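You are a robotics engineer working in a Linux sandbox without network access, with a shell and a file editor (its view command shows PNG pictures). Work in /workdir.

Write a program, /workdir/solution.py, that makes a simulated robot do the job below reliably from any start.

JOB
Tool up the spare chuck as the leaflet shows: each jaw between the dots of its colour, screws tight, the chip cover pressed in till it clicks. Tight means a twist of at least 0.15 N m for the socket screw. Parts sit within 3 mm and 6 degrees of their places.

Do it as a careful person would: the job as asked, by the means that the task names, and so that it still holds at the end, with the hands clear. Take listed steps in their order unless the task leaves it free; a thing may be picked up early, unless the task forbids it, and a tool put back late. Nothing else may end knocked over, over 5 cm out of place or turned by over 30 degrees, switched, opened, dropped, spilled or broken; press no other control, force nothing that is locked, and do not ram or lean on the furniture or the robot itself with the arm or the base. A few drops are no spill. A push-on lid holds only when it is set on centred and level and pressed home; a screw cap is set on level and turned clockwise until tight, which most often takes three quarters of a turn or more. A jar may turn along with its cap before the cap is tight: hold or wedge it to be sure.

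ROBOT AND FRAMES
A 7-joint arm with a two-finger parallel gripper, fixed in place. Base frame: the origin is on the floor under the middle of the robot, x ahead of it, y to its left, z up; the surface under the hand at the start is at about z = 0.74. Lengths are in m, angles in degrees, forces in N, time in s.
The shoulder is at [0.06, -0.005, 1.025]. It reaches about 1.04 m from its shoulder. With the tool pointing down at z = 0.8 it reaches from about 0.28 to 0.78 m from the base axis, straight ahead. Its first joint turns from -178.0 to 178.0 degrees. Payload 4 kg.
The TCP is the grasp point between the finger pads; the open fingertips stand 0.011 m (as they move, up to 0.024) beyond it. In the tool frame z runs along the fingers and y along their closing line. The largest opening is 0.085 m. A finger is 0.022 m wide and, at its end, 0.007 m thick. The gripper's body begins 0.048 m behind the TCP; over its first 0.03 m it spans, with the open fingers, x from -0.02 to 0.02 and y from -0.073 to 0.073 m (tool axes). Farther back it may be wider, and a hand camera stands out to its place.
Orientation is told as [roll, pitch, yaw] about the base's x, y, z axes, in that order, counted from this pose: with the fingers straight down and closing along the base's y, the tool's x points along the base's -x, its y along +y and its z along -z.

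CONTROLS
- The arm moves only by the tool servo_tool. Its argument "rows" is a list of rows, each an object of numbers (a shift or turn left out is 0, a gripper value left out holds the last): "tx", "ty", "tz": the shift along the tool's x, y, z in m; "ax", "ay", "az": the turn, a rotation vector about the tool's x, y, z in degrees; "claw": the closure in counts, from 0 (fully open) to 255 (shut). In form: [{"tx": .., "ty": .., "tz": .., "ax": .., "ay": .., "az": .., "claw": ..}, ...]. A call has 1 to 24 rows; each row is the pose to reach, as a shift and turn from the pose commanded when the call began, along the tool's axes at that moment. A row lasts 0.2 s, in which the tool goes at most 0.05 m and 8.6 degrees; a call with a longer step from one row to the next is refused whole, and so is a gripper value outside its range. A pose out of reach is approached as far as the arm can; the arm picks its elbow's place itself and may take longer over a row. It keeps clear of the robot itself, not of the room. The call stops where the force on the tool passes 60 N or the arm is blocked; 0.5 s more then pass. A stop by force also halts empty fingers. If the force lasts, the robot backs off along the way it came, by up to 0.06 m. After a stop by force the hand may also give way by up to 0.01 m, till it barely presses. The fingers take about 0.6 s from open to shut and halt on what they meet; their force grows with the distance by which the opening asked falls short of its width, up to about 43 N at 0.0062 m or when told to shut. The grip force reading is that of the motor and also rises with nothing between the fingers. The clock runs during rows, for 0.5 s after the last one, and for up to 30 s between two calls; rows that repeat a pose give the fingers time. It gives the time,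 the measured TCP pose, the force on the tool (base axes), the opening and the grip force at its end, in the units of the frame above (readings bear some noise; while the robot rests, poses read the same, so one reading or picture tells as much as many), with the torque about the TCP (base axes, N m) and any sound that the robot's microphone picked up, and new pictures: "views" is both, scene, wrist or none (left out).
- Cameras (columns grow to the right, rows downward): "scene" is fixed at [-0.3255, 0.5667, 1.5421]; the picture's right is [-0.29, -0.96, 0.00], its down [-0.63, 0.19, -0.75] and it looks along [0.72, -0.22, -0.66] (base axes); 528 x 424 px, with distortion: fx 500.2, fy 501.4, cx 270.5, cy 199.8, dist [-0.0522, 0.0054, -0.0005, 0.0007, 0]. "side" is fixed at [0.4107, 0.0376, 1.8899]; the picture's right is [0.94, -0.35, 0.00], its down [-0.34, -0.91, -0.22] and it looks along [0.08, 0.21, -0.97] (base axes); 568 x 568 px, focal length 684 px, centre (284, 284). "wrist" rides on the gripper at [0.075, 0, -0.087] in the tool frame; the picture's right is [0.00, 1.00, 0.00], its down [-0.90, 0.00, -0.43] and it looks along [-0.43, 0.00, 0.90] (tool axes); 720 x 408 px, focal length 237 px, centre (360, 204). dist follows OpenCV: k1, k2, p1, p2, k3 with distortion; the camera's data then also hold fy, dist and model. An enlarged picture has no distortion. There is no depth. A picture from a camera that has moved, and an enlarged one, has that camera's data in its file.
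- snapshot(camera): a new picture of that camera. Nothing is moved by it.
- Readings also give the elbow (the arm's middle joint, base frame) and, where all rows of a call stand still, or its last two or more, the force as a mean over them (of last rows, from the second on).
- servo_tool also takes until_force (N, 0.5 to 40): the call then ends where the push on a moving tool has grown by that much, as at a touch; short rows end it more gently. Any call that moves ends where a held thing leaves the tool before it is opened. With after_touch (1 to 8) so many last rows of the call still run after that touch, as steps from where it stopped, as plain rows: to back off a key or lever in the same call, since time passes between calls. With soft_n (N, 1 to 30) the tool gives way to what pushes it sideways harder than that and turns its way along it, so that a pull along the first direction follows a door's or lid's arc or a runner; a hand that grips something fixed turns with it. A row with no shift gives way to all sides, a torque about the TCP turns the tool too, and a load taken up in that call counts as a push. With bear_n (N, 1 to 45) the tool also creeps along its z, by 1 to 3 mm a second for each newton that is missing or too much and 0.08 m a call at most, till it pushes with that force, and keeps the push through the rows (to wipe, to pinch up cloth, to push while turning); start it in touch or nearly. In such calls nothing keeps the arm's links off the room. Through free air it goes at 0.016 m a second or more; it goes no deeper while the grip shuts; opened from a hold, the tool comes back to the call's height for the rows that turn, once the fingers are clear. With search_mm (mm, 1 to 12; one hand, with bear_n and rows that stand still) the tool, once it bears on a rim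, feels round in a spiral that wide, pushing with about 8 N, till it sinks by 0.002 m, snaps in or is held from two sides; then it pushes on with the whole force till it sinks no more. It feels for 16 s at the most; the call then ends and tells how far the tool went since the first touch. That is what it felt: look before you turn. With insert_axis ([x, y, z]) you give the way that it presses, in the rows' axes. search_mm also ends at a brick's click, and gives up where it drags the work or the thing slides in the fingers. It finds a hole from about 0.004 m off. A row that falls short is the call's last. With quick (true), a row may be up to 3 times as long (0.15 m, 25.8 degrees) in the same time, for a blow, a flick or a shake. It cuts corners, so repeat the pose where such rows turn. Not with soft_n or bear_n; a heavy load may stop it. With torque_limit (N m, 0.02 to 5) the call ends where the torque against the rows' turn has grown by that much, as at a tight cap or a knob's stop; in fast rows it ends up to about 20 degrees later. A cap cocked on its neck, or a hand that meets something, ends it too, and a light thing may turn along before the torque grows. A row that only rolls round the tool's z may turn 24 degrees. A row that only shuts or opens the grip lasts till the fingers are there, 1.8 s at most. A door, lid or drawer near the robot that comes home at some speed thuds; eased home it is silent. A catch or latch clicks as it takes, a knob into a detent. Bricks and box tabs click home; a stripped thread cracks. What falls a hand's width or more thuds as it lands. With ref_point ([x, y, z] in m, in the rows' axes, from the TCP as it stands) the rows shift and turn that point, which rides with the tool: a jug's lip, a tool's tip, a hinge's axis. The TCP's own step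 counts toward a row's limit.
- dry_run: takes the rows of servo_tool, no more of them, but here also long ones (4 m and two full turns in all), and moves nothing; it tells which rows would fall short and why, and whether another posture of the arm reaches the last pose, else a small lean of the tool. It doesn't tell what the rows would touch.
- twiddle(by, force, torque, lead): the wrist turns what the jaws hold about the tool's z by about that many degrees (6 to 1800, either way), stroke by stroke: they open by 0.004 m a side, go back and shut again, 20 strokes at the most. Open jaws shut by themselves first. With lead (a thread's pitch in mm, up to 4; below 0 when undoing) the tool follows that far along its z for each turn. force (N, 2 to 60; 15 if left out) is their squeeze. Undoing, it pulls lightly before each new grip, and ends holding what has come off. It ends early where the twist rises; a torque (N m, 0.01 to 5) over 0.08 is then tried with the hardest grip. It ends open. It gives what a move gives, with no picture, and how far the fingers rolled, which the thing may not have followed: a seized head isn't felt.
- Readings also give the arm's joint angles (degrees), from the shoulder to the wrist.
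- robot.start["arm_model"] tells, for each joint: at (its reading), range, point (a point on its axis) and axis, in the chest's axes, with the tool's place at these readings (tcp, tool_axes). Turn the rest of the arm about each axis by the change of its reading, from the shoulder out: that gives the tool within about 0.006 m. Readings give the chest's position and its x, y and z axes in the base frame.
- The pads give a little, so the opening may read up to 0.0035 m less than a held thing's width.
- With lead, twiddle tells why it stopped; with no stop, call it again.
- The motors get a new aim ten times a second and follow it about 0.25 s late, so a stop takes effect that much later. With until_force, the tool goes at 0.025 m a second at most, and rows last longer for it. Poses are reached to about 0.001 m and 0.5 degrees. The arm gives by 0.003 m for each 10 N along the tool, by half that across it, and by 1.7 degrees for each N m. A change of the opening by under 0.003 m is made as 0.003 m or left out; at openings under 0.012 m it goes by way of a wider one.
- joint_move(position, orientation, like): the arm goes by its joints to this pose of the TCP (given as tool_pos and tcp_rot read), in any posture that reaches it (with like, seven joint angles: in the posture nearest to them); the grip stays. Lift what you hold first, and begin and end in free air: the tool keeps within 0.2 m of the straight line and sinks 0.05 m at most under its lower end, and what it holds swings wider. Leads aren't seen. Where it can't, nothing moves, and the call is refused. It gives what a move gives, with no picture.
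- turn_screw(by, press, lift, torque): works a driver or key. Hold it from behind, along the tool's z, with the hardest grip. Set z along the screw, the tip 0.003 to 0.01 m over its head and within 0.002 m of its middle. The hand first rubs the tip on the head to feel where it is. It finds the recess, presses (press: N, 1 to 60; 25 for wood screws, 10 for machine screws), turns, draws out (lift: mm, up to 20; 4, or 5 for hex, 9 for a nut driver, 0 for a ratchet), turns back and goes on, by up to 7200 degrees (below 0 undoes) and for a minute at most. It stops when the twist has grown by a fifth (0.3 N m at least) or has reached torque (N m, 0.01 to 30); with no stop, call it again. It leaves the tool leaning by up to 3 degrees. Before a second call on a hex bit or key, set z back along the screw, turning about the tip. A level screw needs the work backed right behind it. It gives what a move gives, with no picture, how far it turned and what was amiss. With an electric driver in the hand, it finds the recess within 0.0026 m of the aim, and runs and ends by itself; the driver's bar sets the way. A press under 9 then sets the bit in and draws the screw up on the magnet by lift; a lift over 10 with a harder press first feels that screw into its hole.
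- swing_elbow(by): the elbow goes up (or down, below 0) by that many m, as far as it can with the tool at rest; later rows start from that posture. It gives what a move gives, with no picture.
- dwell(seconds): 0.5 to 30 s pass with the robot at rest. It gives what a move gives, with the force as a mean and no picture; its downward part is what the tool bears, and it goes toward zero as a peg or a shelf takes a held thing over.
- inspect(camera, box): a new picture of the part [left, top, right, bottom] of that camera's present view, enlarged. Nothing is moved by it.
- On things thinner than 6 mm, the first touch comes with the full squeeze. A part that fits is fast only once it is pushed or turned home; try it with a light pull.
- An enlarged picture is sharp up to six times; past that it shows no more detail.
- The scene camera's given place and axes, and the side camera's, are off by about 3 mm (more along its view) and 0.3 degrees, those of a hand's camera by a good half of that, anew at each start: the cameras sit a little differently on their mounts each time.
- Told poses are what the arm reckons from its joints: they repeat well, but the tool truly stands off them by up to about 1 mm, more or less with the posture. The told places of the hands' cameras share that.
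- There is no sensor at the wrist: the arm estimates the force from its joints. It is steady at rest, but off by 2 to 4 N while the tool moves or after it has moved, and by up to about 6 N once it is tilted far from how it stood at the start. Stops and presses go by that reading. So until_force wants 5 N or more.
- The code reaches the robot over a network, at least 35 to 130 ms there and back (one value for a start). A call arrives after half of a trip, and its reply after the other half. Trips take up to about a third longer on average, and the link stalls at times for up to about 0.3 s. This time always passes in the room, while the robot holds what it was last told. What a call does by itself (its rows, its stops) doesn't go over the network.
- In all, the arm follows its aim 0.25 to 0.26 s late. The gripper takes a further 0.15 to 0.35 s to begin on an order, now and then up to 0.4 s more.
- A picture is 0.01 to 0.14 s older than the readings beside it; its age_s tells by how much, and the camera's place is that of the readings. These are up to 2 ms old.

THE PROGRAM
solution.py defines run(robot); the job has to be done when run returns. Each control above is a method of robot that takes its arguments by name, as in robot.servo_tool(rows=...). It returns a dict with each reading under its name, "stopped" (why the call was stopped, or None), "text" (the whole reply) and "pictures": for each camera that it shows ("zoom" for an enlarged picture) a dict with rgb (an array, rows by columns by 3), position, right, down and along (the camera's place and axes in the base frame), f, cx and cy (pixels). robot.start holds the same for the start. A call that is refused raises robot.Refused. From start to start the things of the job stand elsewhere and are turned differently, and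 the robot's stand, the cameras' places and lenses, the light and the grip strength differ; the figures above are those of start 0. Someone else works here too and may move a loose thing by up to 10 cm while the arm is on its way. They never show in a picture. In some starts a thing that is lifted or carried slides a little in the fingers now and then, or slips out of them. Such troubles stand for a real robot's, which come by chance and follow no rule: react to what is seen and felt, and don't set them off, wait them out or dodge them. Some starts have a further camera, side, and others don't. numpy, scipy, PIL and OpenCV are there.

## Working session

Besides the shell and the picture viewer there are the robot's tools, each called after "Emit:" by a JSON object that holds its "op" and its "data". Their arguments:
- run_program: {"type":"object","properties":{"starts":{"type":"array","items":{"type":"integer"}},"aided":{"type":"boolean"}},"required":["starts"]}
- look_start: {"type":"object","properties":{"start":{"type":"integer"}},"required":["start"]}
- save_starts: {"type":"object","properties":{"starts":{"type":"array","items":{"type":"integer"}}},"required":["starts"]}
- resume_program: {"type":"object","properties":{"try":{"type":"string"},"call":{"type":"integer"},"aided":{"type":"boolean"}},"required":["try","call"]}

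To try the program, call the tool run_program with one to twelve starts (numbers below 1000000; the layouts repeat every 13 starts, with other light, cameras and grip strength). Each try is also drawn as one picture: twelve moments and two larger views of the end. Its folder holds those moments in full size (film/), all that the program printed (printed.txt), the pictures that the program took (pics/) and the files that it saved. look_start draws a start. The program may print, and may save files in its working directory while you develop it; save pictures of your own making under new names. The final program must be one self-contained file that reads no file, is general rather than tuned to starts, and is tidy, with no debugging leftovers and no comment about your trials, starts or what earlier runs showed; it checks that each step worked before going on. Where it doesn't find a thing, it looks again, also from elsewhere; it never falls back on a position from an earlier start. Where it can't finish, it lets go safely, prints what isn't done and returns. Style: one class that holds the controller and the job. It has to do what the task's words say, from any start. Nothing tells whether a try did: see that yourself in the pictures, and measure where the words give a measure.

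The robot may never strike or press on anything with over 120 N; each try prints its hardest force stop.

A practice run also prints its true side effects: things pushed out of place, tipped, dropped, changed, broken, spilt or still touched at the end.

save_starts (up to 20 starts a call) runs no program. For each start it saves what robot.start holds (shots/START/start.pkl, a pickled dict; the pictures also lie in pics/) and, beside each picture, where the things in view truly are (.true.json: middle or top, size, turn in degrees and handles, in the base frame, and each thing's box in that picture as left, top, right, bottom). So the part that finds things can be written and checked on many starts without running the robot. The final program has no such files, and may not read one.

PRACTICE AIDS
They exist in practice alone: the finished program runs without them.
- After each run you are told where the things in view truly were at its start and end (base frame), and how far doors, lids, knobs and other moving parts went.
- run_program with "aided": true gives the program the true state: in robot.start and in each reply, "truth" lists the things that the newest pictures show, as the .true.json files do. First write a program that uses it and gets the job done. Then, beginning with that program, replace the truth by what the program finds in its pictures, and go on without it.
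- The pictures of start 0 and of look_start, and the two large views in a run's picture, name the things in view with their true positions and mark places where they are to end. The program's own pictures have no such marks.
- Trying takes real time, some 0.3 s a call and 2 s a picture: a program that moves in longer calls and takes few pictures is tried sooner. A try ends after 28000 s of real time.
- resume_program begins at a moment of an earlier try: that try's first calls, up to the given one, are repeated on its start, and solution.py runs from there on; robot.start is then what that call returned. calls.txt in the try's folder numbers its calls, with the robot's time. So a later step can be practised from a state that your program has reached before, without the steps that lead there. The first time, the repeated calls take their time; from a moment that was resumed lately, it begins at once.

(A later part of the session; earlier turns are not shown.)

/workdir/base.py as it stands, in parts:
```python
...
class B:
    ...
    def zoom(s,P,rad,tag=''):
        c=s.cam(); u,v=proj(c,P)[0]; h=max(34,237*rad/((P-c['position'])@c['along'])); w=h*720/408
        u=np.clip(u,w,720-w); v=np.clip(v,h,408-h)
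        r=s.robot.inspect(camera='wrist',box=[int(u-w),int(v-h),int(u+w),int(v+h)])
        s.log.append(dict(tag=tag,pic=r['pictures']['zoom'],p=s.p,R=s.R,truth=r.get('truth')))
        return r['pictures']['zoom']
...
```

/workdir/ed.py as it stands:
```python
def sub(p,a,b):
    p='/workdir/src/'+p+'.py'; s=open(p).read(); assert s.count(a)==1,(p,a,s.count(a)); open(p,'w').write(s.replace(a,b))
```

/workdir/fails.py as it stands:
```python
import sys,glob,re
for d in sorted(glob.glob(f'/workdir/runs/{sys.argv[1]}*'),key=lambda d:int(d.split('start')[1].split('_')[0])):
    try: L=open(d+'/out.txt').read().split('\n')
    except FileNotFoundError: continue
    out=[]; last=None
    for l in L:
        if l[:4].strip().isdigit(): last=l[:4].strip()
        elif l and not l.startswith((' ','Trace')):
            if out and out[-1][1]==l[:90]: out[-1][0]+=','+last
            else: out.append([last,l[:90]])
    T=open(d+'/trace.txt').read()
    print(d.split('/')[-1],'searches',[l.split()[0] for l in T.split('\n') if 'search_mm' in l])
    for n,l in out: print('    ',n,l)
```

View /workdir/pics/x.jpg

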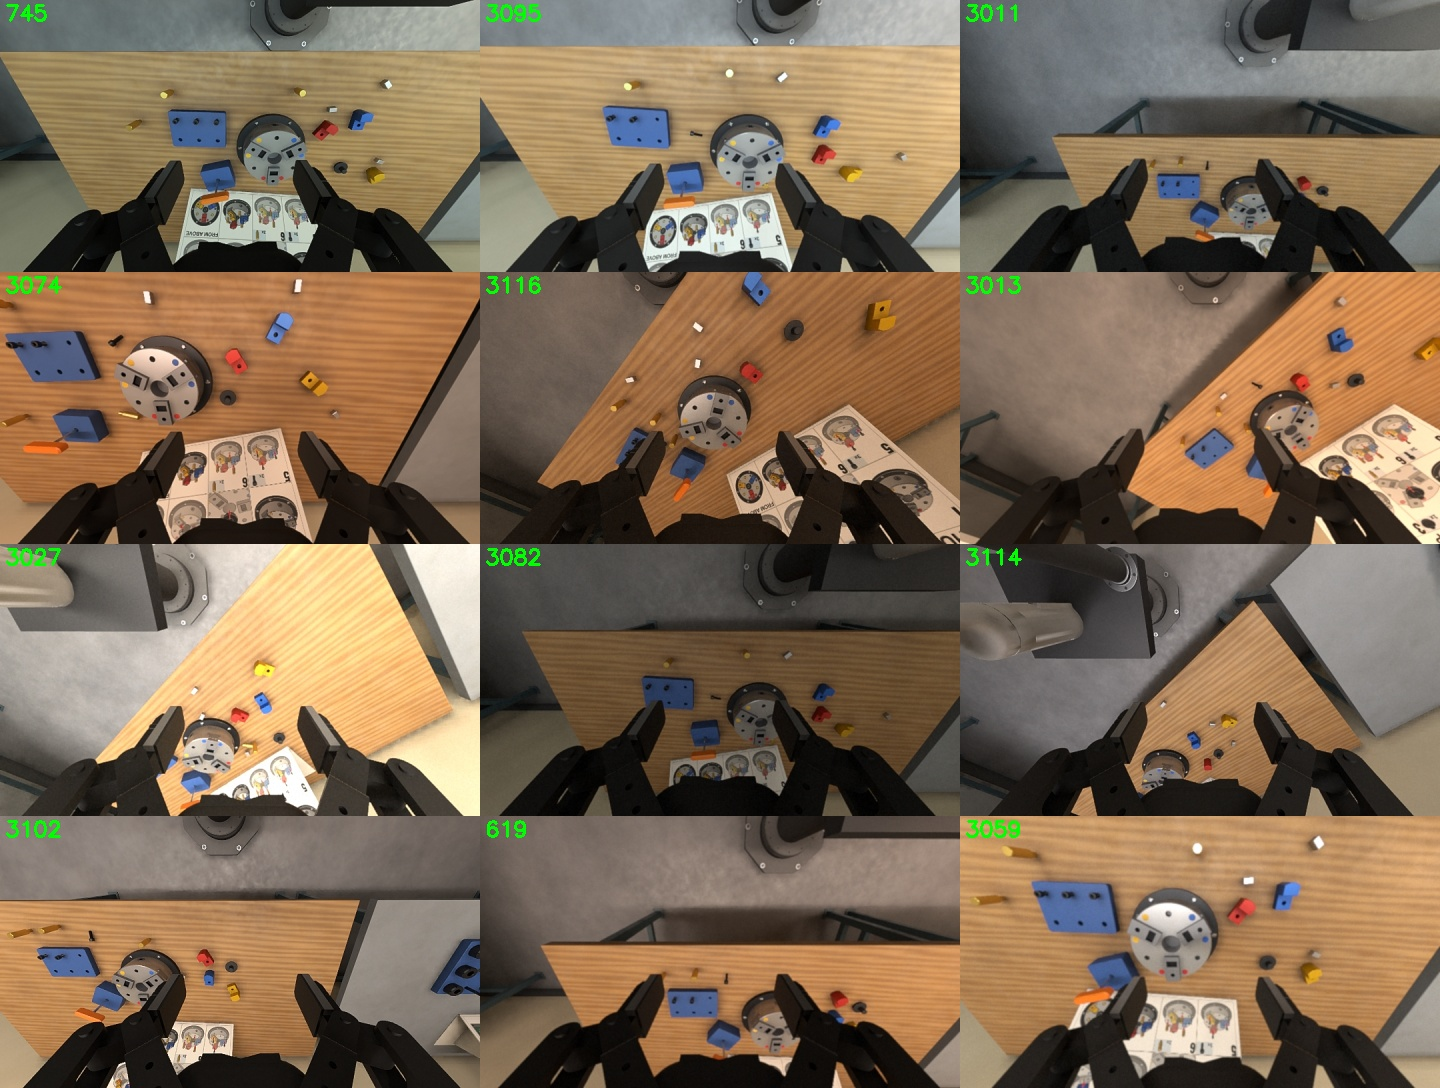

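Emit:
{"op": "run_program", "data": {"starts": [745,3095,3011,3074,3116,3013,3027,3082,3114,3102,619,3059], "aided": false}}

```text
start 745: the program ran to its end; ended at 956 s after 494 calls; force stops 0; side effects: none; picture: runs/052_start745/film.png
truly, at the start (base frame, m): jaw key middle [0.333, 0.072, 0.748], turned -44.0 degrees; top jaw middle [0.456, -0.055, 0.758], turned -34.0 degrees; stop post middle [0.347, -0.147, 0.765], turned 144.0 degrees; jaw key middle [0.396, -0.046, 0.748], turned 6.0 degrees; top jaw middle [0.426, 0.032, 0.758], turned -1.0 degrees; stop post middle [0.351, -0.462, 0.765], turned 127.0 degrees; jaw key middle [0.561, 0.141, 0.748], turned 160.0 degrees; top jaw middle [0.616, 0.143, 0.758], turned 26.0 degrees; stop post middle [0.431, -0.566, 0.765], turned 37.0 degrees; socket screw middle [0.423, -0.35, 0.762], turned -92.0 degrees; socket screw middle [0.421, -0.402, 0.762], turned -92.0 degrees; socket screw middle [0.419, -0.454, 0.762], turned -92.0 degrees; chip cover middle [0.586, 0.029, 0.755], turned -43.0 degrees; t-handle hex key middle [0.606, -0.356, 0.803], turned -76.0 degrees; chuck parts holder middle [0.451, -0.403, 0.75], turned -92.0 degrees; hex key holder middle [0.606, -0.356, 0.76], turned -76.0 degrees
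truly, at the end (base frame, m): jaw key middle [0.49, -0.235, 0.821], turned -120.0 degrees; top jaw middle [0.563, -0.2, 0.838], turned 0.0 degrees; stop post middle [0.54, -0.148, 0.823], turned 159.0 degrees; jaw key middle [0.49, -0.165, 0.821], turned -60.0 degrees; top jaw middle [0.484, -0.154, 0.838], turned 120.0 degrees; stop post middle [0.54, -0.252, 0.823], turned 157.0 degrees; jaw key middle [0.55, -0.2, 0.821], turned 0.0 degrees; top jaw middle [0.484, -0.246, 0.838], turned -120.0 degrees; stop post middle [0.45, -0.2, 0.823], turned 67.0 degrees; socket screw middle [0.477, -0.257, 0.829], turned 155.0 degrees; socket screw middle [0.576, -0.2, 0.829], turned 140.0 degrees; socket screw middle [0.477, -0.143, 0.829], turned 170.0 degrees; chip cover middle [0.51, -0.2, 0.817], turned -57.0 degrees; t-handle hex key middle [0.606, -0.356, 0.803], turned -76.0 degrees; hex key holder middle [0.606, -0.356, 0.76], turned -76.0 degrees; leaflet middle [0.787, -0.256, 0.873], turned -95.0 degrees
jaw key (red): it is no longer where it was
The chuck is tooled up.
END 494 956.3

start 3095: the program ran to its end; ended at 1018 s after 552 calls; force stops 0; side effects: none; picture: runs/052_start3095/film.png
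truly, at the start (base frame, m): jaw key middle [0.322, -0.184, 0.748], turned 43.0 degrees; top jaw middle [0.525, -0.038, 0.758], turned -11.0 degrees; stop post middle [0.603, -0.196, 0.765], turned -23.0 degrees; jaw key middle [0.534, 0.192, 0.748], turned -49.0 degrees; top jaw middle [0.441, -0.055, 0.758], turned -13.0 degrees; stop post middle [0.336, -0.51, 0.765], turned -102.0 degrees; jaw key middle [0.724, -0.001, 0.748], turned -108.0 degrees; top jaw middle [0.587, 0.063, 0.758], turned 83.0 degrees; stop post middle [0.311, -0.303, 0.765], turned -164.0 degrees; socket screw middle [0.464, -0.384, 0.745], turned 74.0 degrees; socket screw middle [0.414, -0.527, 0.762], turned -94.0 degrees; socket screw middle [0.41, -0.579, 0.762], turned -94.0 degrees; chip cover middle [0.607, -0.116, 0.755], turned -99.0 degrees; t-handle hex key middle [0.598, -0.421, 0.803], turned -82.0 degrees; chuck parts holder middle [0.443, -0.529, 0.75], turned -94.0 degrees; hex key holder middle [0.598, -0.421, 0.76], turned -82.0 degrees
truly, at the end (base frame, m): top jaw middle [0.563, -0.25, 0.838], turned 0.0 degrees; stop post middle [0.54, -0.198, 0.823], turned -23.0 degrees; jaw key middle [0.55, -0.25, 0.821], turned -180.0 degrees; top jaw middle [0.483, -0.204, 0.838], turned 120.0 degrees; stop post middle [0.45, -0.25, 0.823], turned -72.0 degrees; jaw key middle [0.49, -0.285, 0.821], turned -120.0 degrees; top jaw middle [0.483, -0.296, 0.838], turned -120.0 degrees; stop post middle [0.54, -0.302, 0.823], turned -149.0 degrees; socket screw middle [0.477, -0.193, 0.829], turned -32.0 degrees; socket screw middle [0.477, -0.307, 0.829], turned -157.0 degrees; socket screw middle [0.576, -0.25, 0.829], turned 173.0 degrees; chip cover middle [0.51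, -0.25, 0.817], turned -122.0 degrees; t-handle hex key middle [0.598, -0.421, 0.803], turned -82.0 degrees; hex key holder middle [0.598, -0.421, 0.76], turned -82.0 degrees; chuck parts holder middle [0.443, -0.529, 0.75], turned -94.0 degrees; leaflet middle [0.81, -0.343, 0.873], turned -78.0 degrees
chip cover: it slipped out of the fingers
The chuck is tooled up.
END 552 1018.2

start 3011: the program ran to its end; ended at 1337 s after 751 calls; force stops 0; side effects: none; picture: runs/052_start3011/film.png
truly, at the start (base frame, m): jaw key middle [0.663, -0.09, 0.748], turned 62.0 degrees; top jaw middle [0.587, -0.005, 0.758], turned 27.0 degrees; stop post middle [0.483, -0.439, 0.765], turned -172.0 degrees; jaw key middle [0.731, -0.107, 0.748], turned 82.0 degrees; top jaw middle [0.667, 0.001, 0.758], turned -6.0 degrees; stop post middle [0.496, -0.533, 0.765], turned 114.0 degrees; jaw key middle [0.798, -0.145, 0.748], turned 124.0 degrees; top jaw middle [0.724, 0.085, 0.758], turned -157.0 degrees; stop post middle [0.526, -0.177, 0.765], turned 173.0 degrees; socket screw middle [0.513, -0.352, 0.745], turned 176.0 degrees; socket screw middle [0.572, -0.453, 0.762], turned -91.0 degrees; socket screw middle [0.572, -0.505, 0.762], turned -91.0 degrees; chip cover middle [0.624, 0.078, 0.755], turned -61.0 degrees
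truly, at the end (base frame, m): jaw key middle [0.64, -0.165, 0.821], turned 120.0 degrees; top jaw middle [0.713, -0.2, 0.838], turned 0.0 degrees; stop post middle [0.6, -0.2, 0.823], turned -143.0 degrees; jaw key middle [0.7, -0.2, 0.821], turned 0.0 degrees; top jaw middle [0.634, -0.154, 0.838], turned 121.0 degrees; stop post middle [0.69, -0.252, 0.823], turned 143.0 degrees; jaw key middle [0.64, -0.235, 0.821], turned 60.0 degrees; top jaw middle [0.634, -0.246, 0.838], turned -120.0 degrees; stop post middle [0.69, -0.148, 0.823], turned 172.0 degrees; socket screw middle [0.627, -0.143, 0.829], turned -17.0 degrees; socket screw middle [0.726, -0.2, 0.829], turned 149.0 degrees; socket screw middle [0.627, -0.257, 0.829], turned -123.0 degrees; chip cover middle [0.66, -0.2, 0.817], turned -93.0 degrees; t-handle hex key middle [0.737, -0.359, 0.803], turned -122.0 degrees; hex key holder middle [0.737, -0.359, 0.76], turned -122.0 degrees; chuck parts holder middle [0.602, -0.454, 0.75], turned -91.0 degrees
jaw key (yellow): it is no longer where it was
The chuck is tooled up.
END 751 1336.5

start 3074: the program ran to its end; ended at 1189 s after 620 calls; force stops 0; side effects: none; picture: runs/052_start3074/film.png
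truly, at the start (base frame, m): jaw key middle [0.603, 0.22, 0.748], turned 135.0 degrees; top jaw middle [0.463, -0.041, 0.758], turned 30.0 degrees; stop post middle [0.603, -0.33, 0.748], turned 165.0 degrees; jaw key middle [0.326, 0.077, 0.748], turned -90.0 degrees; top jaw middle [0.398, 0.048, 0.758], turned -26.0 degrees; stop post middle [0.352, -0.499, 0.765], turned 70.0 degrees; jaw key middle [0.343, -0.211, 0.748], turned 87.0 degrees; top jaw middle [0.516, 0.142, 0.758], turned -128.0 degrees; stop post middle [0.607, -0.616, 0.765], turned -114.0 degrees; socket screw middle [0.419, -0.303, 0.745], turned 121.0 degrees; socket screw middle [0.425, -0.448, 0.762], turned -88.0 degrees; socket screw middle [0.426, -0.5, 0.762], turned -88.0 degrees; chip cover middle [0.555, -0.064, 0.755], turned -93.0 degrees; leaflet middle [0.785, -0.106, 0.873], turned -78.0 degrees
truly, at the end (base frame, m): jaw key middle [0.49, -0.235, 0.821], turned 60.0 degrees; top jaw middle [0.563, -0.2, 0.838], turned 1.0 degrees; stop post middle [0.54, -0.148, 0.823], turned -37.0 degrees; top jaw middle [0.484, -0.154, 0.838], turned 120.0 degrees; stop post middle [0.45, -0.2, 0.823], turned -122.0 degrees; jaw key middle [0.55, -0.2, 0.821], turned 0.0 degrees; top jaw middle [0.484, -0.246, 0.838], turned -119.0 degrees; stop post middle [0.54, -0.252, 0.823], turned -82.0 degrees; socket screw middle [0.477, -0.143, 0.829], turned -50.0 degrees; socket screw middle [0.576, -0.2, 0.829], turned 179.0 degrees; socket screw middle [0.477, -0.257, 0.829], turned -168.0 degrees; chip cover middle [0.51, -0.2, 0.817], turned -108.0 degrees; t-handle hex key middle [0.629, -0.454, 0.803], turned -93.0 degrees; hex key holder middle [0.629, -0.455, 0.76], turned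 -93.0 degrees; leaflet middle [0.785, -0.106, 0.873], turned -78.0 degrees; chuck parts holder middle [0.454, -0.447, 0.75], turned -88.0 degrees
solution.py:1283: UserWarning: Gimbal lock detected. Setting third angle to zero since it is not possible to uniquely determine all angles.
  return self.grip(plan)
solution.py:1447: UserWarning: Gimbal lock detected. Setting third angle to zero since it is not possible to uniquely determine all angles.
  self.set_down(place)
jaw key (yellow): it slipped out of the fingers
jaw (yellow): it slipped out of the fingers
stop post (yellow): it slipped out of the fingers
stop post (red): it is no longer where it was
stop post (blue): it is no longer where it was
stop post (blue): it slipped out of the fingers
The chuck is tooled up.
END 620 1188.7

start 3116: the program ran to its end; ended at 980 s after 529 calls; force stops 0; side effects: none; picture: runs/052_start3116/film.png
truly, at the start (base frame, m): jaw key middle [0.481, 0.083, 0.748], turned -168.0 degrees; top jaw middle [0.463, 0.379, 0.758], turned 53.0 degrees; stop post middle [0.542, 0.047, 0.765], turned -176.0 degrees; jaw key middle [0.442, 0.252, 0.748], turned 78.0 degrees; top jaw middle [0.297, 0.375, 0.758], turned 51.0 degrees; stop post middle [0.583, 0.135, 0.765], turned 32.0 degrees; jaw key middle [0.365, 0.257, 0.748], turned 143.0 degrees; top jaw middle [0.345, 0.639, 0.758], turned -168.0 degrees; stop post middle [0.655, 0.173, 0.765], turned 51.0 degrees; socket screw middle [0.655, 0.063, 0.762], turned -35.0 degrees; socket screw middle [0.697, 0.033, 0.762], turned -35.0 degrees; socket screw middle [0.74, 0.004, 0.762], turned -35.0 degrees; chip cover middle [0.372, 0.468, 0.755], turned -131.0 degrees; t-handle hex key middle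 [0.754, 0.204, 0.803], turned -32.0 degrees; hex key holder middle [0.754, 0.204, 0.76], turned -32.0 degrees; leaflet middle [0.758, 0.551, 0.873], turned -51.0 degrees
truly, at the end (base frame, m): jaw key middle [0.601, 0.318, 0.821], turned -135.0 degrees; top jaw middle [0.61, 0.327, 0.838], turned 45.0 degrees; stop post middle [0.53, 0.247, 0.823], turned -158.0 degrees; jaw key middle [0.534, 0.3, 0.821], turned -15.0 degrees; top jaw middle [0.522, 0.304, 0.838], turned 165.0 degrees; stop post middle [0.557, 0.348, 0.823], turned 47.0 degrees; jaw key middle [0.583, 0.251, 0.821], turned 105.0 degrees; top jaw middle [0.586, 0.238, 0.838], turned -75.0 degrees; stop post middle [0.631, 0.274, 0.823], turned 66.0 degrees; socket screw middle [0.509, 0.307, 0.829], turned -125.0 degrees; socket screw middle [0.619, 0.336, 0.829], turned 173.0 degrees; socket screw middle [0.59, 0.226, 0.829], turned -95.0 degrees; chip cover middle [0.573, 0.29, 0.817], turned -147.0 degrees; t-handle hex key middle [0.754, 0.204, 0.803], turned -32.0 degrees; hex key holder middle [0.754, 0.204, 0.76], turned -32.0 degrees; leaflet middle [0.758, 0.551, 0.873], turned -51.0 degrees
The chuck is tooled up.
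END 529 980.4

start 3013: the program ran to its end; ended at 926 s after 486 calls; force stops 0; side effects: none; picture: runs/052_start3013/film.png
truly, at the start (base frame, m): jaw key middle [0.558, 0.025, 0.748], turned 45.0 degrees; top jaw middle [0.516, 0.245, 0.758], turned 48.0 degrees; stop post middle [0.716, -0.104, 0.765], turned 92.0 degrees; jaw key middle [0.319, 0.289, 0.748], turned 149.0 degrees; top jaw middle [0.405, 0.314, 0.758], turned -147.0 degrees; stop post middle [0.664, 0.104, 0.765], turned -94.0 degrees; jaw key middle [0.526, 0.352, 0.748], turned -163.0 degrees; top jaw middle [0.423, 0.571, 0.758], turned -35.0 degrees; stop post middle [0.601, 0.009, 0.765], turned -133.0 degrees; socket screw middle [0.526, 0.122, 0.745], turned -178.0 degrees; socket screw middle [0.743, -0.035, 0.762], turned -45.0 degrees; socket screw middle [0.779, -0.072, 0.762], turned -45.0 degrees; chip cover middle [0.511, 0.408, 0.755], turned -52.0 degrees
truly, at the end (base frame, m): jaw key middle [0.605, 0.229, 0.821], turned -15.0 degrees; top jaw middle [0.681, 0.256, 0.838], turned 45.0 degrees; stop post middle [0.702, 0.204, 0.823], turned 122.0 degrees; jaw key middle [0.672, 0.247, 0.821], turned 45.0 degrees; top jaw middle [0.592, 0.233, 0.838], turned 165.0 degrees; stop post middle [0.601, 0.177, 0.823], turned -80.0 degrees; jaw key middle [0.654, 0.18, 0.821], turned 105.0 degrees; top jaw middle [0.657, 0.168, 0.838], turned -75.0 degrees; stop post middle [0.628, 0.277, 0.823], turned -102.0 degrees; socket screw middle [0.58, 0.236, 0.829], turned 24.0 degrees; socket screw middle [0.69, 0.266, 0.829], turned -109.0 degrees; socket screw middle [0.661, 0.155, 0.829], turned -124.0 degrees; chip cover middle [0.644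, 0.219, 0.817], turned -79.0 degrees; t-handle hex key middle [0.835, 0.181, 0.803], turned -16.0 degrees; hex key holder middle [0.835, 0.181, 0.76], turned -16.0 degrees; chuck parts holder middle [0.764, -0.014, 0.75], turned -45.0 degrees
The chuck is tooled up.
END 486 925.6

start 3027: the program ran to its end; ended at 1168 s after 699 calls; force stops 0; side effects: none; picture: runs/052_start3027/film.png
truly, at the start (base frame, m): jaw key middle [0.424, 0.304, 0.748], turned 61.0 degrees; top jaw middle [0.419, 0.423, 0.758], turned 62.0 degrees; stop post middle [0.543, 0.476, 0.765], turned 150.0 degrees; jaw key middle [0.594, 0.453, 0.748], turned -68.0 degrees; top jaw middle [0.369, 0.496, 0.758], turned -146.0 degrees; stop post middle [0.557, 0.459, 0.748], turned 170.0 degrees; jaw key middle [0.33, 0.291, 0.748], turned 51.0 degrees; top jaw middle [0.26, 0.49, 0.758], turned 70.0 degrees; stop post middle [0.404, 0.235, 0.765], turned -172.0 degrees; socket screw middle [0.46, 0.14, 0.745], turned 127.0 degrees; socket screw middle [0.621, 0.082, 0.762], turned -46.0 degrees; socket screw middle [0.657, 0.045, 0.762], turned -46.0 degrees; chip cover middle [0.519, 0.562, 0.755], turned -53.0 degrees
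truly, at the end (base frame, m): jaw key middle [0.499, 0.335, 0.821], turned -15.0 degrees; top jaw middle [0.575, 0.363, 0.838], turned 45.0 degrees; stop post middle [0.522, 0.383, 0.823], turned 150.0 degrees; jaw key middle [0.548, 0.287, 0.821], turned -75.0 degrees; top jaw middle [0.486, 0.339, 0.838], turned 165.0 degrees; stop post middle [0.495, 0.283, 0.823], turned -123.0 degrees; jaw key middle [0.566, 0.353, 0.821], turned 45.0 degrees; top jaw middle [0.551, 0.274, 0.838], turned -75.0 degrees; stop post middle [0.595, 0.31, 0.823], turned -171.0 degrees; socket screw middle [0.474, 0.342, 0.829], turned 48.0 degrees; socket screw middle [0.555, 0.261, 0.829], turned -110.0 degrees; socket screw middle [0.584, 0.372, 0.829], turned -123.0 degrees; chip cover middle [0.537, 0.325, 0.817], turned -69.0 degrees; t-handle hex key middle [0.736, 0.252, 0.803], turned -66.0 degrees; hex key holder middle [0.736, 0.252, 0.76], turned -66.0 degrees; leaflet middle [0.779, 0.511, 0.873], turned -46.0 degrees
solution.py:1283: UserWarning: Gimbal lock detected. Setting third angle to zero since it is not possible to uniquely determine all angles.
  return self.grip(plan)
solution.py:1447: UserWarning: Gimbal lock detected. Setting third angle to zero since it is not possible to uniquely determine all angles.
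  self.set_down(place)
The chuck is tooled up.
END 699 1168.4

start 3082: the program ran to its end; ended at 1089 s after 621 calls; force stops 0; side effects: none; picture: runs/052_start3082/film.png
truly, at the start (base frame, m): jaw key middle [0.322, -0.184, 0.748], turned 43.0 degrees; top jaw middle [0.525, -0.038, 0.758], turned -11.0 degrees; stop post middle [0.603, -0.196, 0.765], turned -23.0 degrees; jaw key middle [0.534, 0.192, 0.748], turned -49.0 degrees; top jaw middle [0.441, -0.055, 0.758], turned -13.0 degrees; stop post middle [0.336, -0.51, 0.765], turned -102.0 degrees; jaw key middle [0.724, -0.001, 0.748], turned -108.0 degrees; top jaw middle [0.587, 0.063, 0.758], turned 83.0 degrees; stop post middle [0.311, -0.303, 0.765], turned -164.0 degrees; socket screw middle [0.464, -0.384, 0.745], turned 74.0 degrees; socket screw middle [0.414, -0.527, 0.762], turned -94.0 degrees; socket screw middle [0.41, -0.579, 0.762], turned -94.0 degrees; chip cover middle [0.607, -0.116, 0.755], turned -99.0 degrees; chuck parts holder middle [0.443, -0.529, 0.75], turned -94.0 degrees; t-handle hex key middle [0.598, -0.421, 0.803], turned -82.0 degrees
truly, at the end (base frame, m): jaw key middle [0.55, -0.25, 0.821], turned 0.0 degrees; top jaw middle [0.563, -0.25, 0.838], turned 0.0 degrees; stop post middle [0.45, -0.25, 0.823], turned -39.0 degrees; jaw key middle [0.49, -0.215, 0.821], turned -60.0 degrees; top jaw middle [0.483, -0.204, 0.838], turned 120.0 degrees; stop post middle [0.54, -0.302, 0.823], turned -70.0 degrees; jaw key middle [0.49, -0.285, 0.821], turned -120.0 degrees; top jaw middle [0.484, -0.296, 0.838], turned -120.0 degrees; stop post middle [0.54, -0.198, 0.823], turned -134.0 degrees; socket screw middle [0.477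, -0.307, 0.829], turned 121.0 degrees; socket screw middle [0.477, -0.193, 0.829], turned 165.0 degrees; socket screw middle [0.576, -0.25, 0.829], turned 178.0 degrees; chip cover middle [0.51, -0.25, 0.817], turned -114.0 degrees; t-handle hex key middle [0.598, -0.421, 0.803], turned -82.0 degrees; hex key holder middle [0.598, -0.421, 0.76], turned -82.0 degrees; leaflet middle [0.81, -0.343, 0.873], turned -78.0 degrees
screw (yellow): it slipped out of the fingers
The chuck is tooled up.
END 621 1088.7

start 3114: the program ran to its end; ended at 1166 s after 693 calls; force stops 0; side effects: none; picture: runs/052_start3114/film.png
truly, at the start (base frame, m): jaw key middle [0.32, 0.24, 0.748], turned -131.0 degrees; top jaw middle [0.624, 0.397, 0.758], turned 6.0 degrees; stop post middle [0.594, 0.006, 0.765], turned 166.0 degrees; jaw key middle [0.503, 0.493, 0.748], turned 86.0 degrees; top jaw middle [0.478, 0.342, 0.758], turned -149.0 degrees; stop post middle [0.873, 0.184, 0.765], turned 17.0 degrees; jaw key middle [0.408, 0.408, 0.748], turned -9.0 degrees; top jaw middle [0.39, 0.466, 0.758], turned 66.0 degrees; stop post middle [0.566, 0.067, 0.765], turned -120.0 degrees; socket screw middle [0.511, 0.066, 0.745], turned -121.0 degrees; socket screw middle [0.687, -0.091, 0.762], turned -40.0 degrees; socket screw middle [0.727, -0.124, 0.762], turned -40.0 degrees; chip cover middle [0.56, 0.439, 0.755], turned -22.0 degrees
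truly, at the end (base frame, m): jaw key middle [0.605, 0.229, 0.821], turned 165.0 degrees; top jaw middle [0.681, 0.257, 0.838], turned 45.0 degrees; stop post middle [0.628, 0.277, 0.823], turned -163.0 degrees; jaw key middle [0.672, 0.247, 0.821], turned 45.0 degrees; top jaw middle [0.592, 0.233, 0.838], turned 165.0 degrees; stop post middle [0.601, 0.177, 0.823], turned 32.0 degrees; jaw key middle [0.654, 0.18, 0.821], turned -75.0 degrees; top jaw middle [0.657, 0.168, 0.838], turned -75.0 degrees; stop post middle [0.701, 0.204, 0.823], turned -105.0 degrees; socket screw middle [0.58, 0.236, 0.829], turned 23.0 degrees; socket screw middle [0.661, 0.155, 0.829], turned -105.0 degrees; socket screw middle [0.69, 0.266, 0.829], turned -119.0 degrees; chip cover middle [0.644, 0.219, 0.817], turned -52.0 degrees; t-handle hex key middle [0.891, 0.058, 0.803], turned -53.0 degrees; leaflet middle [0.932, 0.334, 0.873], turned -44.0 degrees; hex key holder middle [0.891, 0.058, 0.76], turned -53.0 degrees
jaw key (red): it is no longer where it was
The chuck is tooled up.
END 693 1165.9

start 3102: the program ran to its end; ended at 1072 s after 597 calls; force stops 0; side effects: none; picture: runs/052_start3102/film.png
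truly, at the start (base frame, m): jaw key middle [0.663, -0.09, 0.748], turned 62.0 degrees; top jaw middle [0.587, -0.005, 0.758], turned 27.0 degrees; stop post middle [0.483, -0.439, 0.765], turned -172.0 degrees; jaw key middle [0.731, -0.107, 0.748], turned 82.0 degrees; top jaw middle [0.667, 0.001, 0.758], turned -6.0 degrees; stop post middle [0.496, -0.533, 0.765], turned 114.0 degrees; jaw key middle [0.798, -0.145, 0.748], turned 124.0 degrees; top jaw middle [0.724, 0.085, 0.758], turned -157.0 degrees; stop post middle [0.526, -0.177, 0.765], turned 173.0 degrees; socket screw middle [0.513, -0.352, 0.745], turned 176.0 degrees; socket screw middle [0.572, -0.453, 0.762], turned -91.0 degrees; socket screw middle [0.572, -0.505, 0.762], turned -91.0 degrees; chip cover middle [0.624, 0.078, 0.755], turned -61.0 degrees
truly, at the end (base frame, m): jaw key middle [0.64, -0.165, 0.821], turned 120.0 degrees; top jaw middle [0.713, -0.2, 0.838], turned 0.0 degrees; stop post middle [0.6, -0.2, 0.823], turned -141.0 degrees; jaw key middle [0.7, -0.2, 0.821], turned 0.0 degrees; top jaw middle [0.634, -0.154, 0.838], turned 120.0 degrees; stop post middle [0.69, -0.252, 0.823], turned 140.0 degrees; jaw key middle [0.64, -0.235, 0.821], turned 60.0 degrees; top jaw middle [0.634, -0.246, 0.838], turned -120.0 degrees; stop post middle [0.69, -0.148, 0.823], turned 174.0 degrees; socket screw middle [0.627, -0.143, 0.829], turned -31.0 degrees; socket screw middle [0.726, -0.2, 0.829], turned 74.0 degrees; socket screw middle [0.627, -0.257, 0.829], turned 178.0 degrees; chip cover middle [0.66, -0.2, 0.817], turned -78.0 degrees; t-handle hex key middle [0.737, -0.359, 0.803], turned -122.0 degrees; hex key holder middle [0.737, -0.359, 0.76], turned -122.0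 degrees; chuck parts holder middle [0.602, -0.454, 0.75], turned -91.0 degrees
The chuck is tooled up.
END 597 1072.2

start 619: the program ran to its end; ended at 1243 s after 706 calls; force stops 0; side effects: none; picture: runs/052_start619/film.png
truly, at the start (base frame, m): jaw key middle [0.663, -0.09, 0.748], turned 62.0 degrees; top jaw middle [0.587, -0.005, 0.758], turned 27.0 degrees; stop post middle [0.483, -0.439, 0.765], turned -172.0 degrees; jaw key middle [0.731, -0.107, 0.748], turned 82.0 degrees; top jaw middle [0.667, 0.001, 0.758], turned -6.0 degrees; stop post middle [0.496, -0.533, 0.765], turned 114.0 degrees; jaw key middle [0.798, -0.145, 0.748], turned 124.0 degrees; top jaw middle [0.724, 0.085, 0.758], turned -157.0 degrees; stop post middle [0.526, -0.177, 0.765], turned 173.0 degrees; socket screw middle [0.513, -0.352, 0.745], turned 176.0 degrees; socket screw middle [0.572, -0.453, 0.762], turned -91.0 degrees; socket screw middle [0.572, -0.505, 0.762], turned -91.0 degrees; chip cover middle [0.624, 0.078, 0.755], turned -61.0 degrees; chuck parts holder middle [0.602, -0.454, 0.75], turned -91.0 degrees
truly, at the end (base frame, m): jaw key middle [0.64, -0.235, 0.821], turned 60.0 degrees; top jaw middle [0.713, -0.2, 0.838], turned 1.0 degrees; stop post middle [0.69, -0.148, 0.823], turned -142.0 degrees; jaw key middle [0.7, -0.2, 0.821], turned 0.0 degrees; top jaw middle [0.634, -0.154, 0.838], turned 121.0 degrees; stop post middle [0.69, -0.252, 0.823], turned 142.0 degrees; jaw key middle [0.64, -0.165, 0.821], turned 120.0 degrees; top jaw middle [0.634, -0.246, 0.838], turned -120.0 degrees; stop post middle [0.6, -0.2, 0.823], turned 173.0 degrees; socket screw middle [0.627, -0.143, 0.829], turned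 -40.0 degrees; socket screw middle [0.726, -0.2, 0.829], turned 89.0 degrees; socket screw middle [0.627, -0.257, 0.829], turned -165.0 degrees; chip cover middle [0.66, -0.2, 0.817], turned -91.0 degrees; t-handle hex key middle [0.737, -0.359, 0.803], turned -122.0 degrees; hex key holder middle [0.737, -0.359, 0.76], turned -122.0 degrees; chuck parts holder middle [0.602, -0.454, 0.75], turned -91.0 degrees
solution.py:1283: UserWarning: Gimbal lock detected. Setting third angle to zero since it is not possible to uniquely determine all angles.
  return self.grip(plan)
solution.py:1447: UserWarning: Gimbal lock detected. Setting third angle to zero since it is not possible to uniquely determine all angles.
  self.set_down(place)
jaw key (yellow): it slipped out of the fingers
jaw (yellow): it slipped out of the fingers
The chuck is tooled up.
END 706 1243.4

start 3059: the program ran to its end; ended at 1073 s after 623 calls; force stops 0; side effects: none; picture: runs/052_start3059/film.png
truly, at the start (base frame, m): jaw key middle [0.333, 0.072, 0.748], turned -44.0 degrees; top jaw middle [0.456, -0.055, 0.758], turned -34.0 degrees; stop post middle [0.347, -0.147, 0.765], turned 144.0 degrees; jaw key middle [0.396, -0.046, 0.748], turned 6.0 degrees; top jaw middle [0.426, 0.032, 0.758], turned -1.0 degrees; stop post middle [0.351, -0.462, 0.765], turned 127.0 degrees; jaw key middle [0.561, 0.141, 0.748], turned 160.0 degrees; top jaw middle [0.616, 0.143, 0.758], turned 26.0 degrees; stop post middle [0.431, -0.566, 0.765], turned 37.0 degrees; socket screw middle [0.423, -0.35, 0.762], turned -92.0 degrees; socket screw middle [0.421, -0.402, 0.762], turned -92.0 degrees; socket screw middle [0.419, -0.454, 0.762], turned -92.0 degrees;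 chip cover middle [0.586, 0.029, 0.755], turned -43.0 degrees; t-handle hex key middle [0.606, -0.356, 0.803], turned -76.0 degrees; hex key holder middle [0.606, -0.356, 0.76], turned -76.0 degrees; chuck parts holder middle [0.451, -0.403, 0.75], turned -92.0 degrees
truly, at the end (base frame, m): jaw key middle [0.49, -0.165, 0.821], turned -60.0 degrees; top jaw middle [0.563, -0.2, 0.838], turned 0.0 degrees; stop post middle [0.45, -0.2, 0.823], turned 143.0 degrees; jaw key middle [0.55, -0.2, 0.821], turned 0.0 degrees; top jaw middle [0.484, -0.154, 0.838], turned 120.0 degrees; stop post middle [0.54, -0.252, 0.823], turned 158.0 degrees; jaw key middle [0.49, -0.235, 0.821], turned 60.0 degrees; top jaw middle [0.484, -0.246, 0.838], turned -119.0 degrees; stop post middle [0.54, -0.148, 0.823], turned 83.0 degrees; socket screw middle [0.576, -0.2, 0.829], turned 135.0 degrees; socket screw middle [0.477, -0.257, 0.829], turned -176.0 degrees; socket screw middle [0.477, -0.143, 0.829], turned -179.0 degrees; chip cover middle [0.51, -0.2, 0.817], turned -72.0 degrees; t-handle hex key middle [0.606, -0.356, 0.803], turned -76.0 degrees; hex key holder middle [0.606, -0.356, 0.76], turned -76.0 degrees; leaflet middle [0.787, -0.256, 0.873], turned -95.0 degrees
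The chuck is tooled up.
END 623 1073.2
```

```bash
cd /workdir; ls pics | head -80
```

```text
m.png
s101.png
s102.png
s103.png
s104.png
s105.png
s106.png
s107.png
s108.png
s109.png
s110.png
s111.png
s112.png
st_500_186.jpg
st_500_192.jpg
st_500_286.jpg
st_500_488.jpg
st_500_59.jpg
st_500_621.jpg
st_500_87.jpg
st_501_140.jpg
st_501_57.jpg
st_501_97.jpg
st_502_177.jpg
st_502_282.jpg
st_502_301.jpg
st_502_454.jpg
st_502_54.jpg
st_502_81.jpg
st_502_89.jpg
st_503_215.jpg
st_503_62.jpg
st_503_86.jpg
st_504_128.jpg
st_504_165.jpg
st_504_200.jpg
st_504_344.jpg
st_504_58.jpg
st_504_93.jpg
st_505_152.jpg
st_505_199.jpg
st_505_237.jpg
st_505_257.jpg
st_505_315.jpg
st_505_398.jpg
st_505_496.jpg
st_505_79.jpg
st_506_208.jpg
st_506_296.jpg
st_506_334.jpg
st_506_651.jpg
st_506_87.jpg
st_507_60.jpg
st_700_221.jpg
st_700_378.jpg
st_700_427.jpg
st_700_507.jpg
st_700_738.jpg
st_700_78.jpg
st_701_62.jpg
st_702_59.jpg
st_703_60.jpg
st_704_58.jpg
st_705_309.jpg
st_706_63.jpg
st_707_205.jpg
tmp.png
v1.png
x.jpg
x.png
```

```bash
cd /workdir && python3 fails.py 052; cat tw2.py; python3 tw2.py 052
```

```text
052_start619 searches []
     83 jaw key (yellow): it slipped out of the fingers
     240 jaw (yellow): it slipped out of the fingers
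     705 The chuck is tooled up.
     705 END 706 1243.4
052_start745 searches []
     61 jaw key (red): it is no longer where it was
     493 The chuck is tooled up.
     493 END 494 956.3
052_start3011 searches []
     81 jaw key (yellow): it is no longer where it was
     750 The chuck is tooled up.
     750 END 751 1336.5
052_start3013 searches []
     485 The chuck is tooled up.
     485 END 486 925.6
052_start3027 searches []
     698 The chuck is tooled up.
     698 END 699 1168.4
052_start3059 searches []
     622 The chuck is tooled up.
     622 END 623 1073.2
052_start3074 searches []
     85 jaw key (yellow): it slipped out of the fingers
     163 jaw (yellow): it slipped out of the fingers
     449 stop post (yellow): it slipped out of the fingers
     501 stop post (red): it is no longer where it was
     553 stop post (blue): it is no longer where it was
     570 stop post (blue): it slipped out of the fingers
     619 The chuck is tooled up.
     619 END 620 1188.7
052_start3082 searches []
     270 screw (yellow): it slipped out of the fingers
     620 The chuck is tooled up.
     620 END 621 1088.7
052_start3095 searches []
     41 chip cover: it slipped out of the fingers
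     551 The chuck is tooled up.
     551 END 552 1018.2
052_start3102 searches []
     596 The chuck is tooled up.
     596 END 597 1072.2
052_start3114 searches []
     63 jaw key (red): it is no longer where it was
     692 The chuck is tooled up.
     692 END 693 1165.9
052_start3116 searches []
     528 The chuck is tooled up.
     528 END 529 980.4
import sys,glob,re,numpy as np
for d in sorted(glob.glob(f'/workdir/runs/{sys.argv[1]}*')):
    T={int(l.split()[0]):l for l in open(d+'/trace.txt')}
    f=lambda n,k: float(re.search(' '+k+r' ([-\d.]+)',T[n]).group(1))
    F=lambda n: np.array(eval(re.search(r' F (\[[^\]]*\])',T[n]).group(1)))
    G={}; name=None
    for l in open(d+'/out.txt'):
        if '> tighten' in l: name=l.split('(')[1][:3]
        if '< twist' in l:
            n=int(l.split()[0]); G.setdefault(name,[]).append((n,float(l.split()[4])))
    for name,R in G.items():
        R=R[:5]; S=[range(n-29+5*k,n-24+5*k) for n,_ in R for k in range(6)]
        op=np.array([[f(m,'op') for m in s] for s in S])[:,1:]*1e4-100; tz=np.array([[f(m,'Tz') for m in s] for s in S]); tz=(tz[:,1:]-tz[:,:1])*100
        fo=np.mean([np.linalg.norm((F(s[-1])-F(s[0]))[:2]) for s in S])
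        print(d[-3:],name,R[0][0],'g%.0f'%f(R[0][0],'g'),'op',op.mean(0).round().astype(int),'T',tz.mean(0).round().astype(int),'F%.1f'%fo,[int(v*100) for _,v in G[name][:8]],len(G[name]))
011 red 298 g29 op [24 14 21 34] T [-5 -3  6  1] F2.0 [5, 14, 0, 6, 12, 14, 20] 7
011 yel 537 g29 op [19 30 31 20] T [ 14  12  -2 -10] F2.7 [19, 9, 17] 3
011 blu 673 g29 op [20 23 32 29] T [-6 25  6 -3] F2.5 [25] 1
013 red 240 g40 op [30 22 22 32] T [ 4 -9 24 15] F1.1 [24] 1
013 yel 314 g39 op [32 31 22 22] T [ 18  -4 -17  22] F1.4 [21] 1
013 blu 405 g40 op [24 22 29 33] T [-6 27 14  3] F1.2 [27] 1
027 red 239 g31 op [29 31 21 20] T [ 9  2 -9 17] F1.7 [15, 14, 21] 3
027 yel 374 g30 op [31 22 20 29] T [  1 -11  14  10] F3.1 [15, 10, 14, 15] 4
027 blu 543 g30 op [24 32 28 18] T [16 10 -2 -2] F1.6 [18, 17, 18] 3
059 red 245 g26 op [31 31 19 19] T [10  1 -7 14] F2.0 [15, 18] 2
059 yel 350 g27 op [25 33 29 17] T [13  9 -3 -8] F1.3 [16, 16, 16] 3
059 blu 485 g27 op [23 32 31 18] T [16  9  2 -1] F1.8 [19, 13, 20] 3
074 red 287 g40 op [24 32 28 20] T [ 25   8  -6 -15] F2.8 [24] 1
074 yel 362 g40 op [32 29 20 21] T [ 16   1 -12  23] F1.6 [23] 1
074 blu 436 g39 op [29 31 22 20] T [14  1 -7 26] F2.8 [26] 1
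082 red 257 g28 op [24 32 28 20] T [22  4  2 -9] F3.3 [22] 1
082 yel 376 g29 op [22 31 30 19] T [15 11 -4 -1] F2.0 [17, 16, 21] 3
082 blu 513 g28 op [20 22 30 30] T [ 0 20  7  1] F3.1 [13, 27] 2
095 red 290 g32 op [18 26 32 25] T [ 5 18  4 -9] F1.9 [16, 21] 2
095 yel 398 g32 op [32 24 19 28] T [ 7 -7 25 16] F1.4 [25] 1
095 blu 472 g32 op [28 20 24 32] T [ 7 -8 21 13] F1.4 [21] 1
102 red 240 g34 op [30 30 21 20] T [ 6  0 -9 17] F2.3 [12, 22] 2
102 yel 346 g35 op [21 29 30 22] T [ 18   9   1 -10] F1.8 [19, 13, 24] 3
102 blu 490 g35 op [30 20 20 30] T [-2 -4 16  5] F3.1 [13, 18] 2
114 red 264 g33 op [32 30 18 23] T [ 9 -3 -7 16] F2.1 [14, 16, 19] 3
114 yel 401 g33 op [31 18 22 31] T [-2  1 19 14] F2.2 [18, 19] 2
114 blu 521 g33 op [22 18 30 32] T [-7 17 13 -1] F1.6 [19, 16, 14, 23] 4
116 red 240 g35 op [26 33 26 17] T [ 11   1 -10   2] F3.4 [15, 7, 22] 3
116 yel 376 g34 op [21 20 27 33] T [-8 26  8 -9] F1.0 [26] 1
116 blu 451 g35 op [29 33 22 20] T [ 15   4 -14  26] F1.4 [25] 1
619 red 357 g30 op [30 20 20 30] T [ 0 -2 19 15] F1.9 [17, 21] 2
619 yel 461 g30 op [30 30 20 22] T [ 5 -2 -8 18] F2.6 [17, 19] 2
619 blu 567 g30 op [32 26 16 25] T [ 5 -7 -2 13] F3.6 [15, 13, 17] 3
745 red 271 g43 op [33 23 16 27] T [  8 -13  25  29] F2.1 [29] 1
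745 yel 344 g43 op [24 16 27 33] T [-7 22 18 12] F1.6 [22] 1
745 blu 417 g43 op [16 27 33 23] T [26 24  8 -7] F1.5 [26] 1
```

```bash
cd /workdir && ls runs | head -12; ls runs/001*/pics runs/002*/pics | head -60
```

```text
002_start0
003_start0
005_start0
006_start0
007_start101
007_start102
007_start103
007_start104
007_start105
007_start106
007_start107
007_start108
runs/002_start0/pics:
000_scene.json
000_scene.png
000_side.json
000_side.png
000_wrist.json
000_wrist.png
001_zoom.json
001_zoom.png
002_zoom.json
002_zoom.png
003_zoom.json
003_zoom.png
004_zoom.json
004_zoom.png
005_zoom.json
005_zoom.png
006_zoom.json
006_zoom.pngls: cannot access 'runs/001*/pics': No such file or directory
```

View /workdir/runs/002_start0/pics/001_zoom.png

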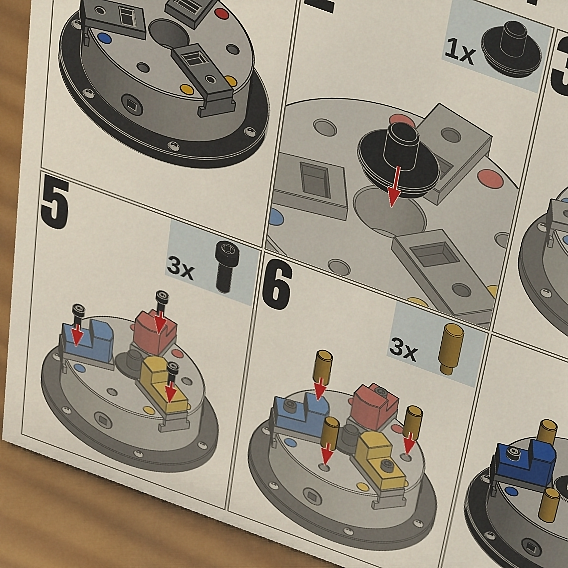

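```bash
cd /workdir && python3 - <<'EOF'
import cv2,numpy as np,glob
fs=sorted(glob.glob('runs/002_start0/pics/*zoom.png'))
ims=[cv2.imread(f) for f in fs]
print([i.shape for i in ims])
EOF
ls runs/003_start0/pics | head -40
```

```text
[(568, 568, 3), (568, 568, 3), (568, 568, 3), (425, 528, 3), (425, 528, 3), (408, 720, 3)]
000_scene.json
000_scene.png
000_side.json
000_side.png
000_wrist.json
000_wrist.png
002_zoom.json
002_zoom.png
004_zoom.json
004_zoom.png
007_zoom.json
007_zoom.png
009_zoom.json
009_zoom.png
010_wrist.json
010_wrist.png
011_zoom.json
011_zoom.png
017_zoom.json
017_zoom.png
021_zoom.json
021_zoom.png
026_zoom.json
026_zoom.png
031_zoom.json
031_zoom.png
035_zoom.json
035_zoom.png
039_zoom.json
039_zoom.png
044_zoom.json
044_zoom.png
049_zoom.json
049_zoom.png
054_zoom.json
054_zoom.png
058_zoom.json
058_zoom.png
063_zoom.json
063_zoom.png
```

```bash
cd /workdir && cat > /tmp/e.py <<'EOF'
from ed import sub
sub('g_job', "except (RuntimeError, self.robot.Refused) as trouble:", "except (RuntimeError, ValueError, self.robot.Refused) as trouble:")
EOF
PYTHONPATH=/workdir python3 /tmp/e.py && python3 build.py final && awk 'length>120' solution.py | wc -l && grep -n "open(\|pickle\|truth\|DEV" solution.py | head
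rm -rf src_052; cp -r src src_052; df -h . | tail -1
```

```text
1668 lines
0
/dev/vda        252G   18G   64G  22% /
```

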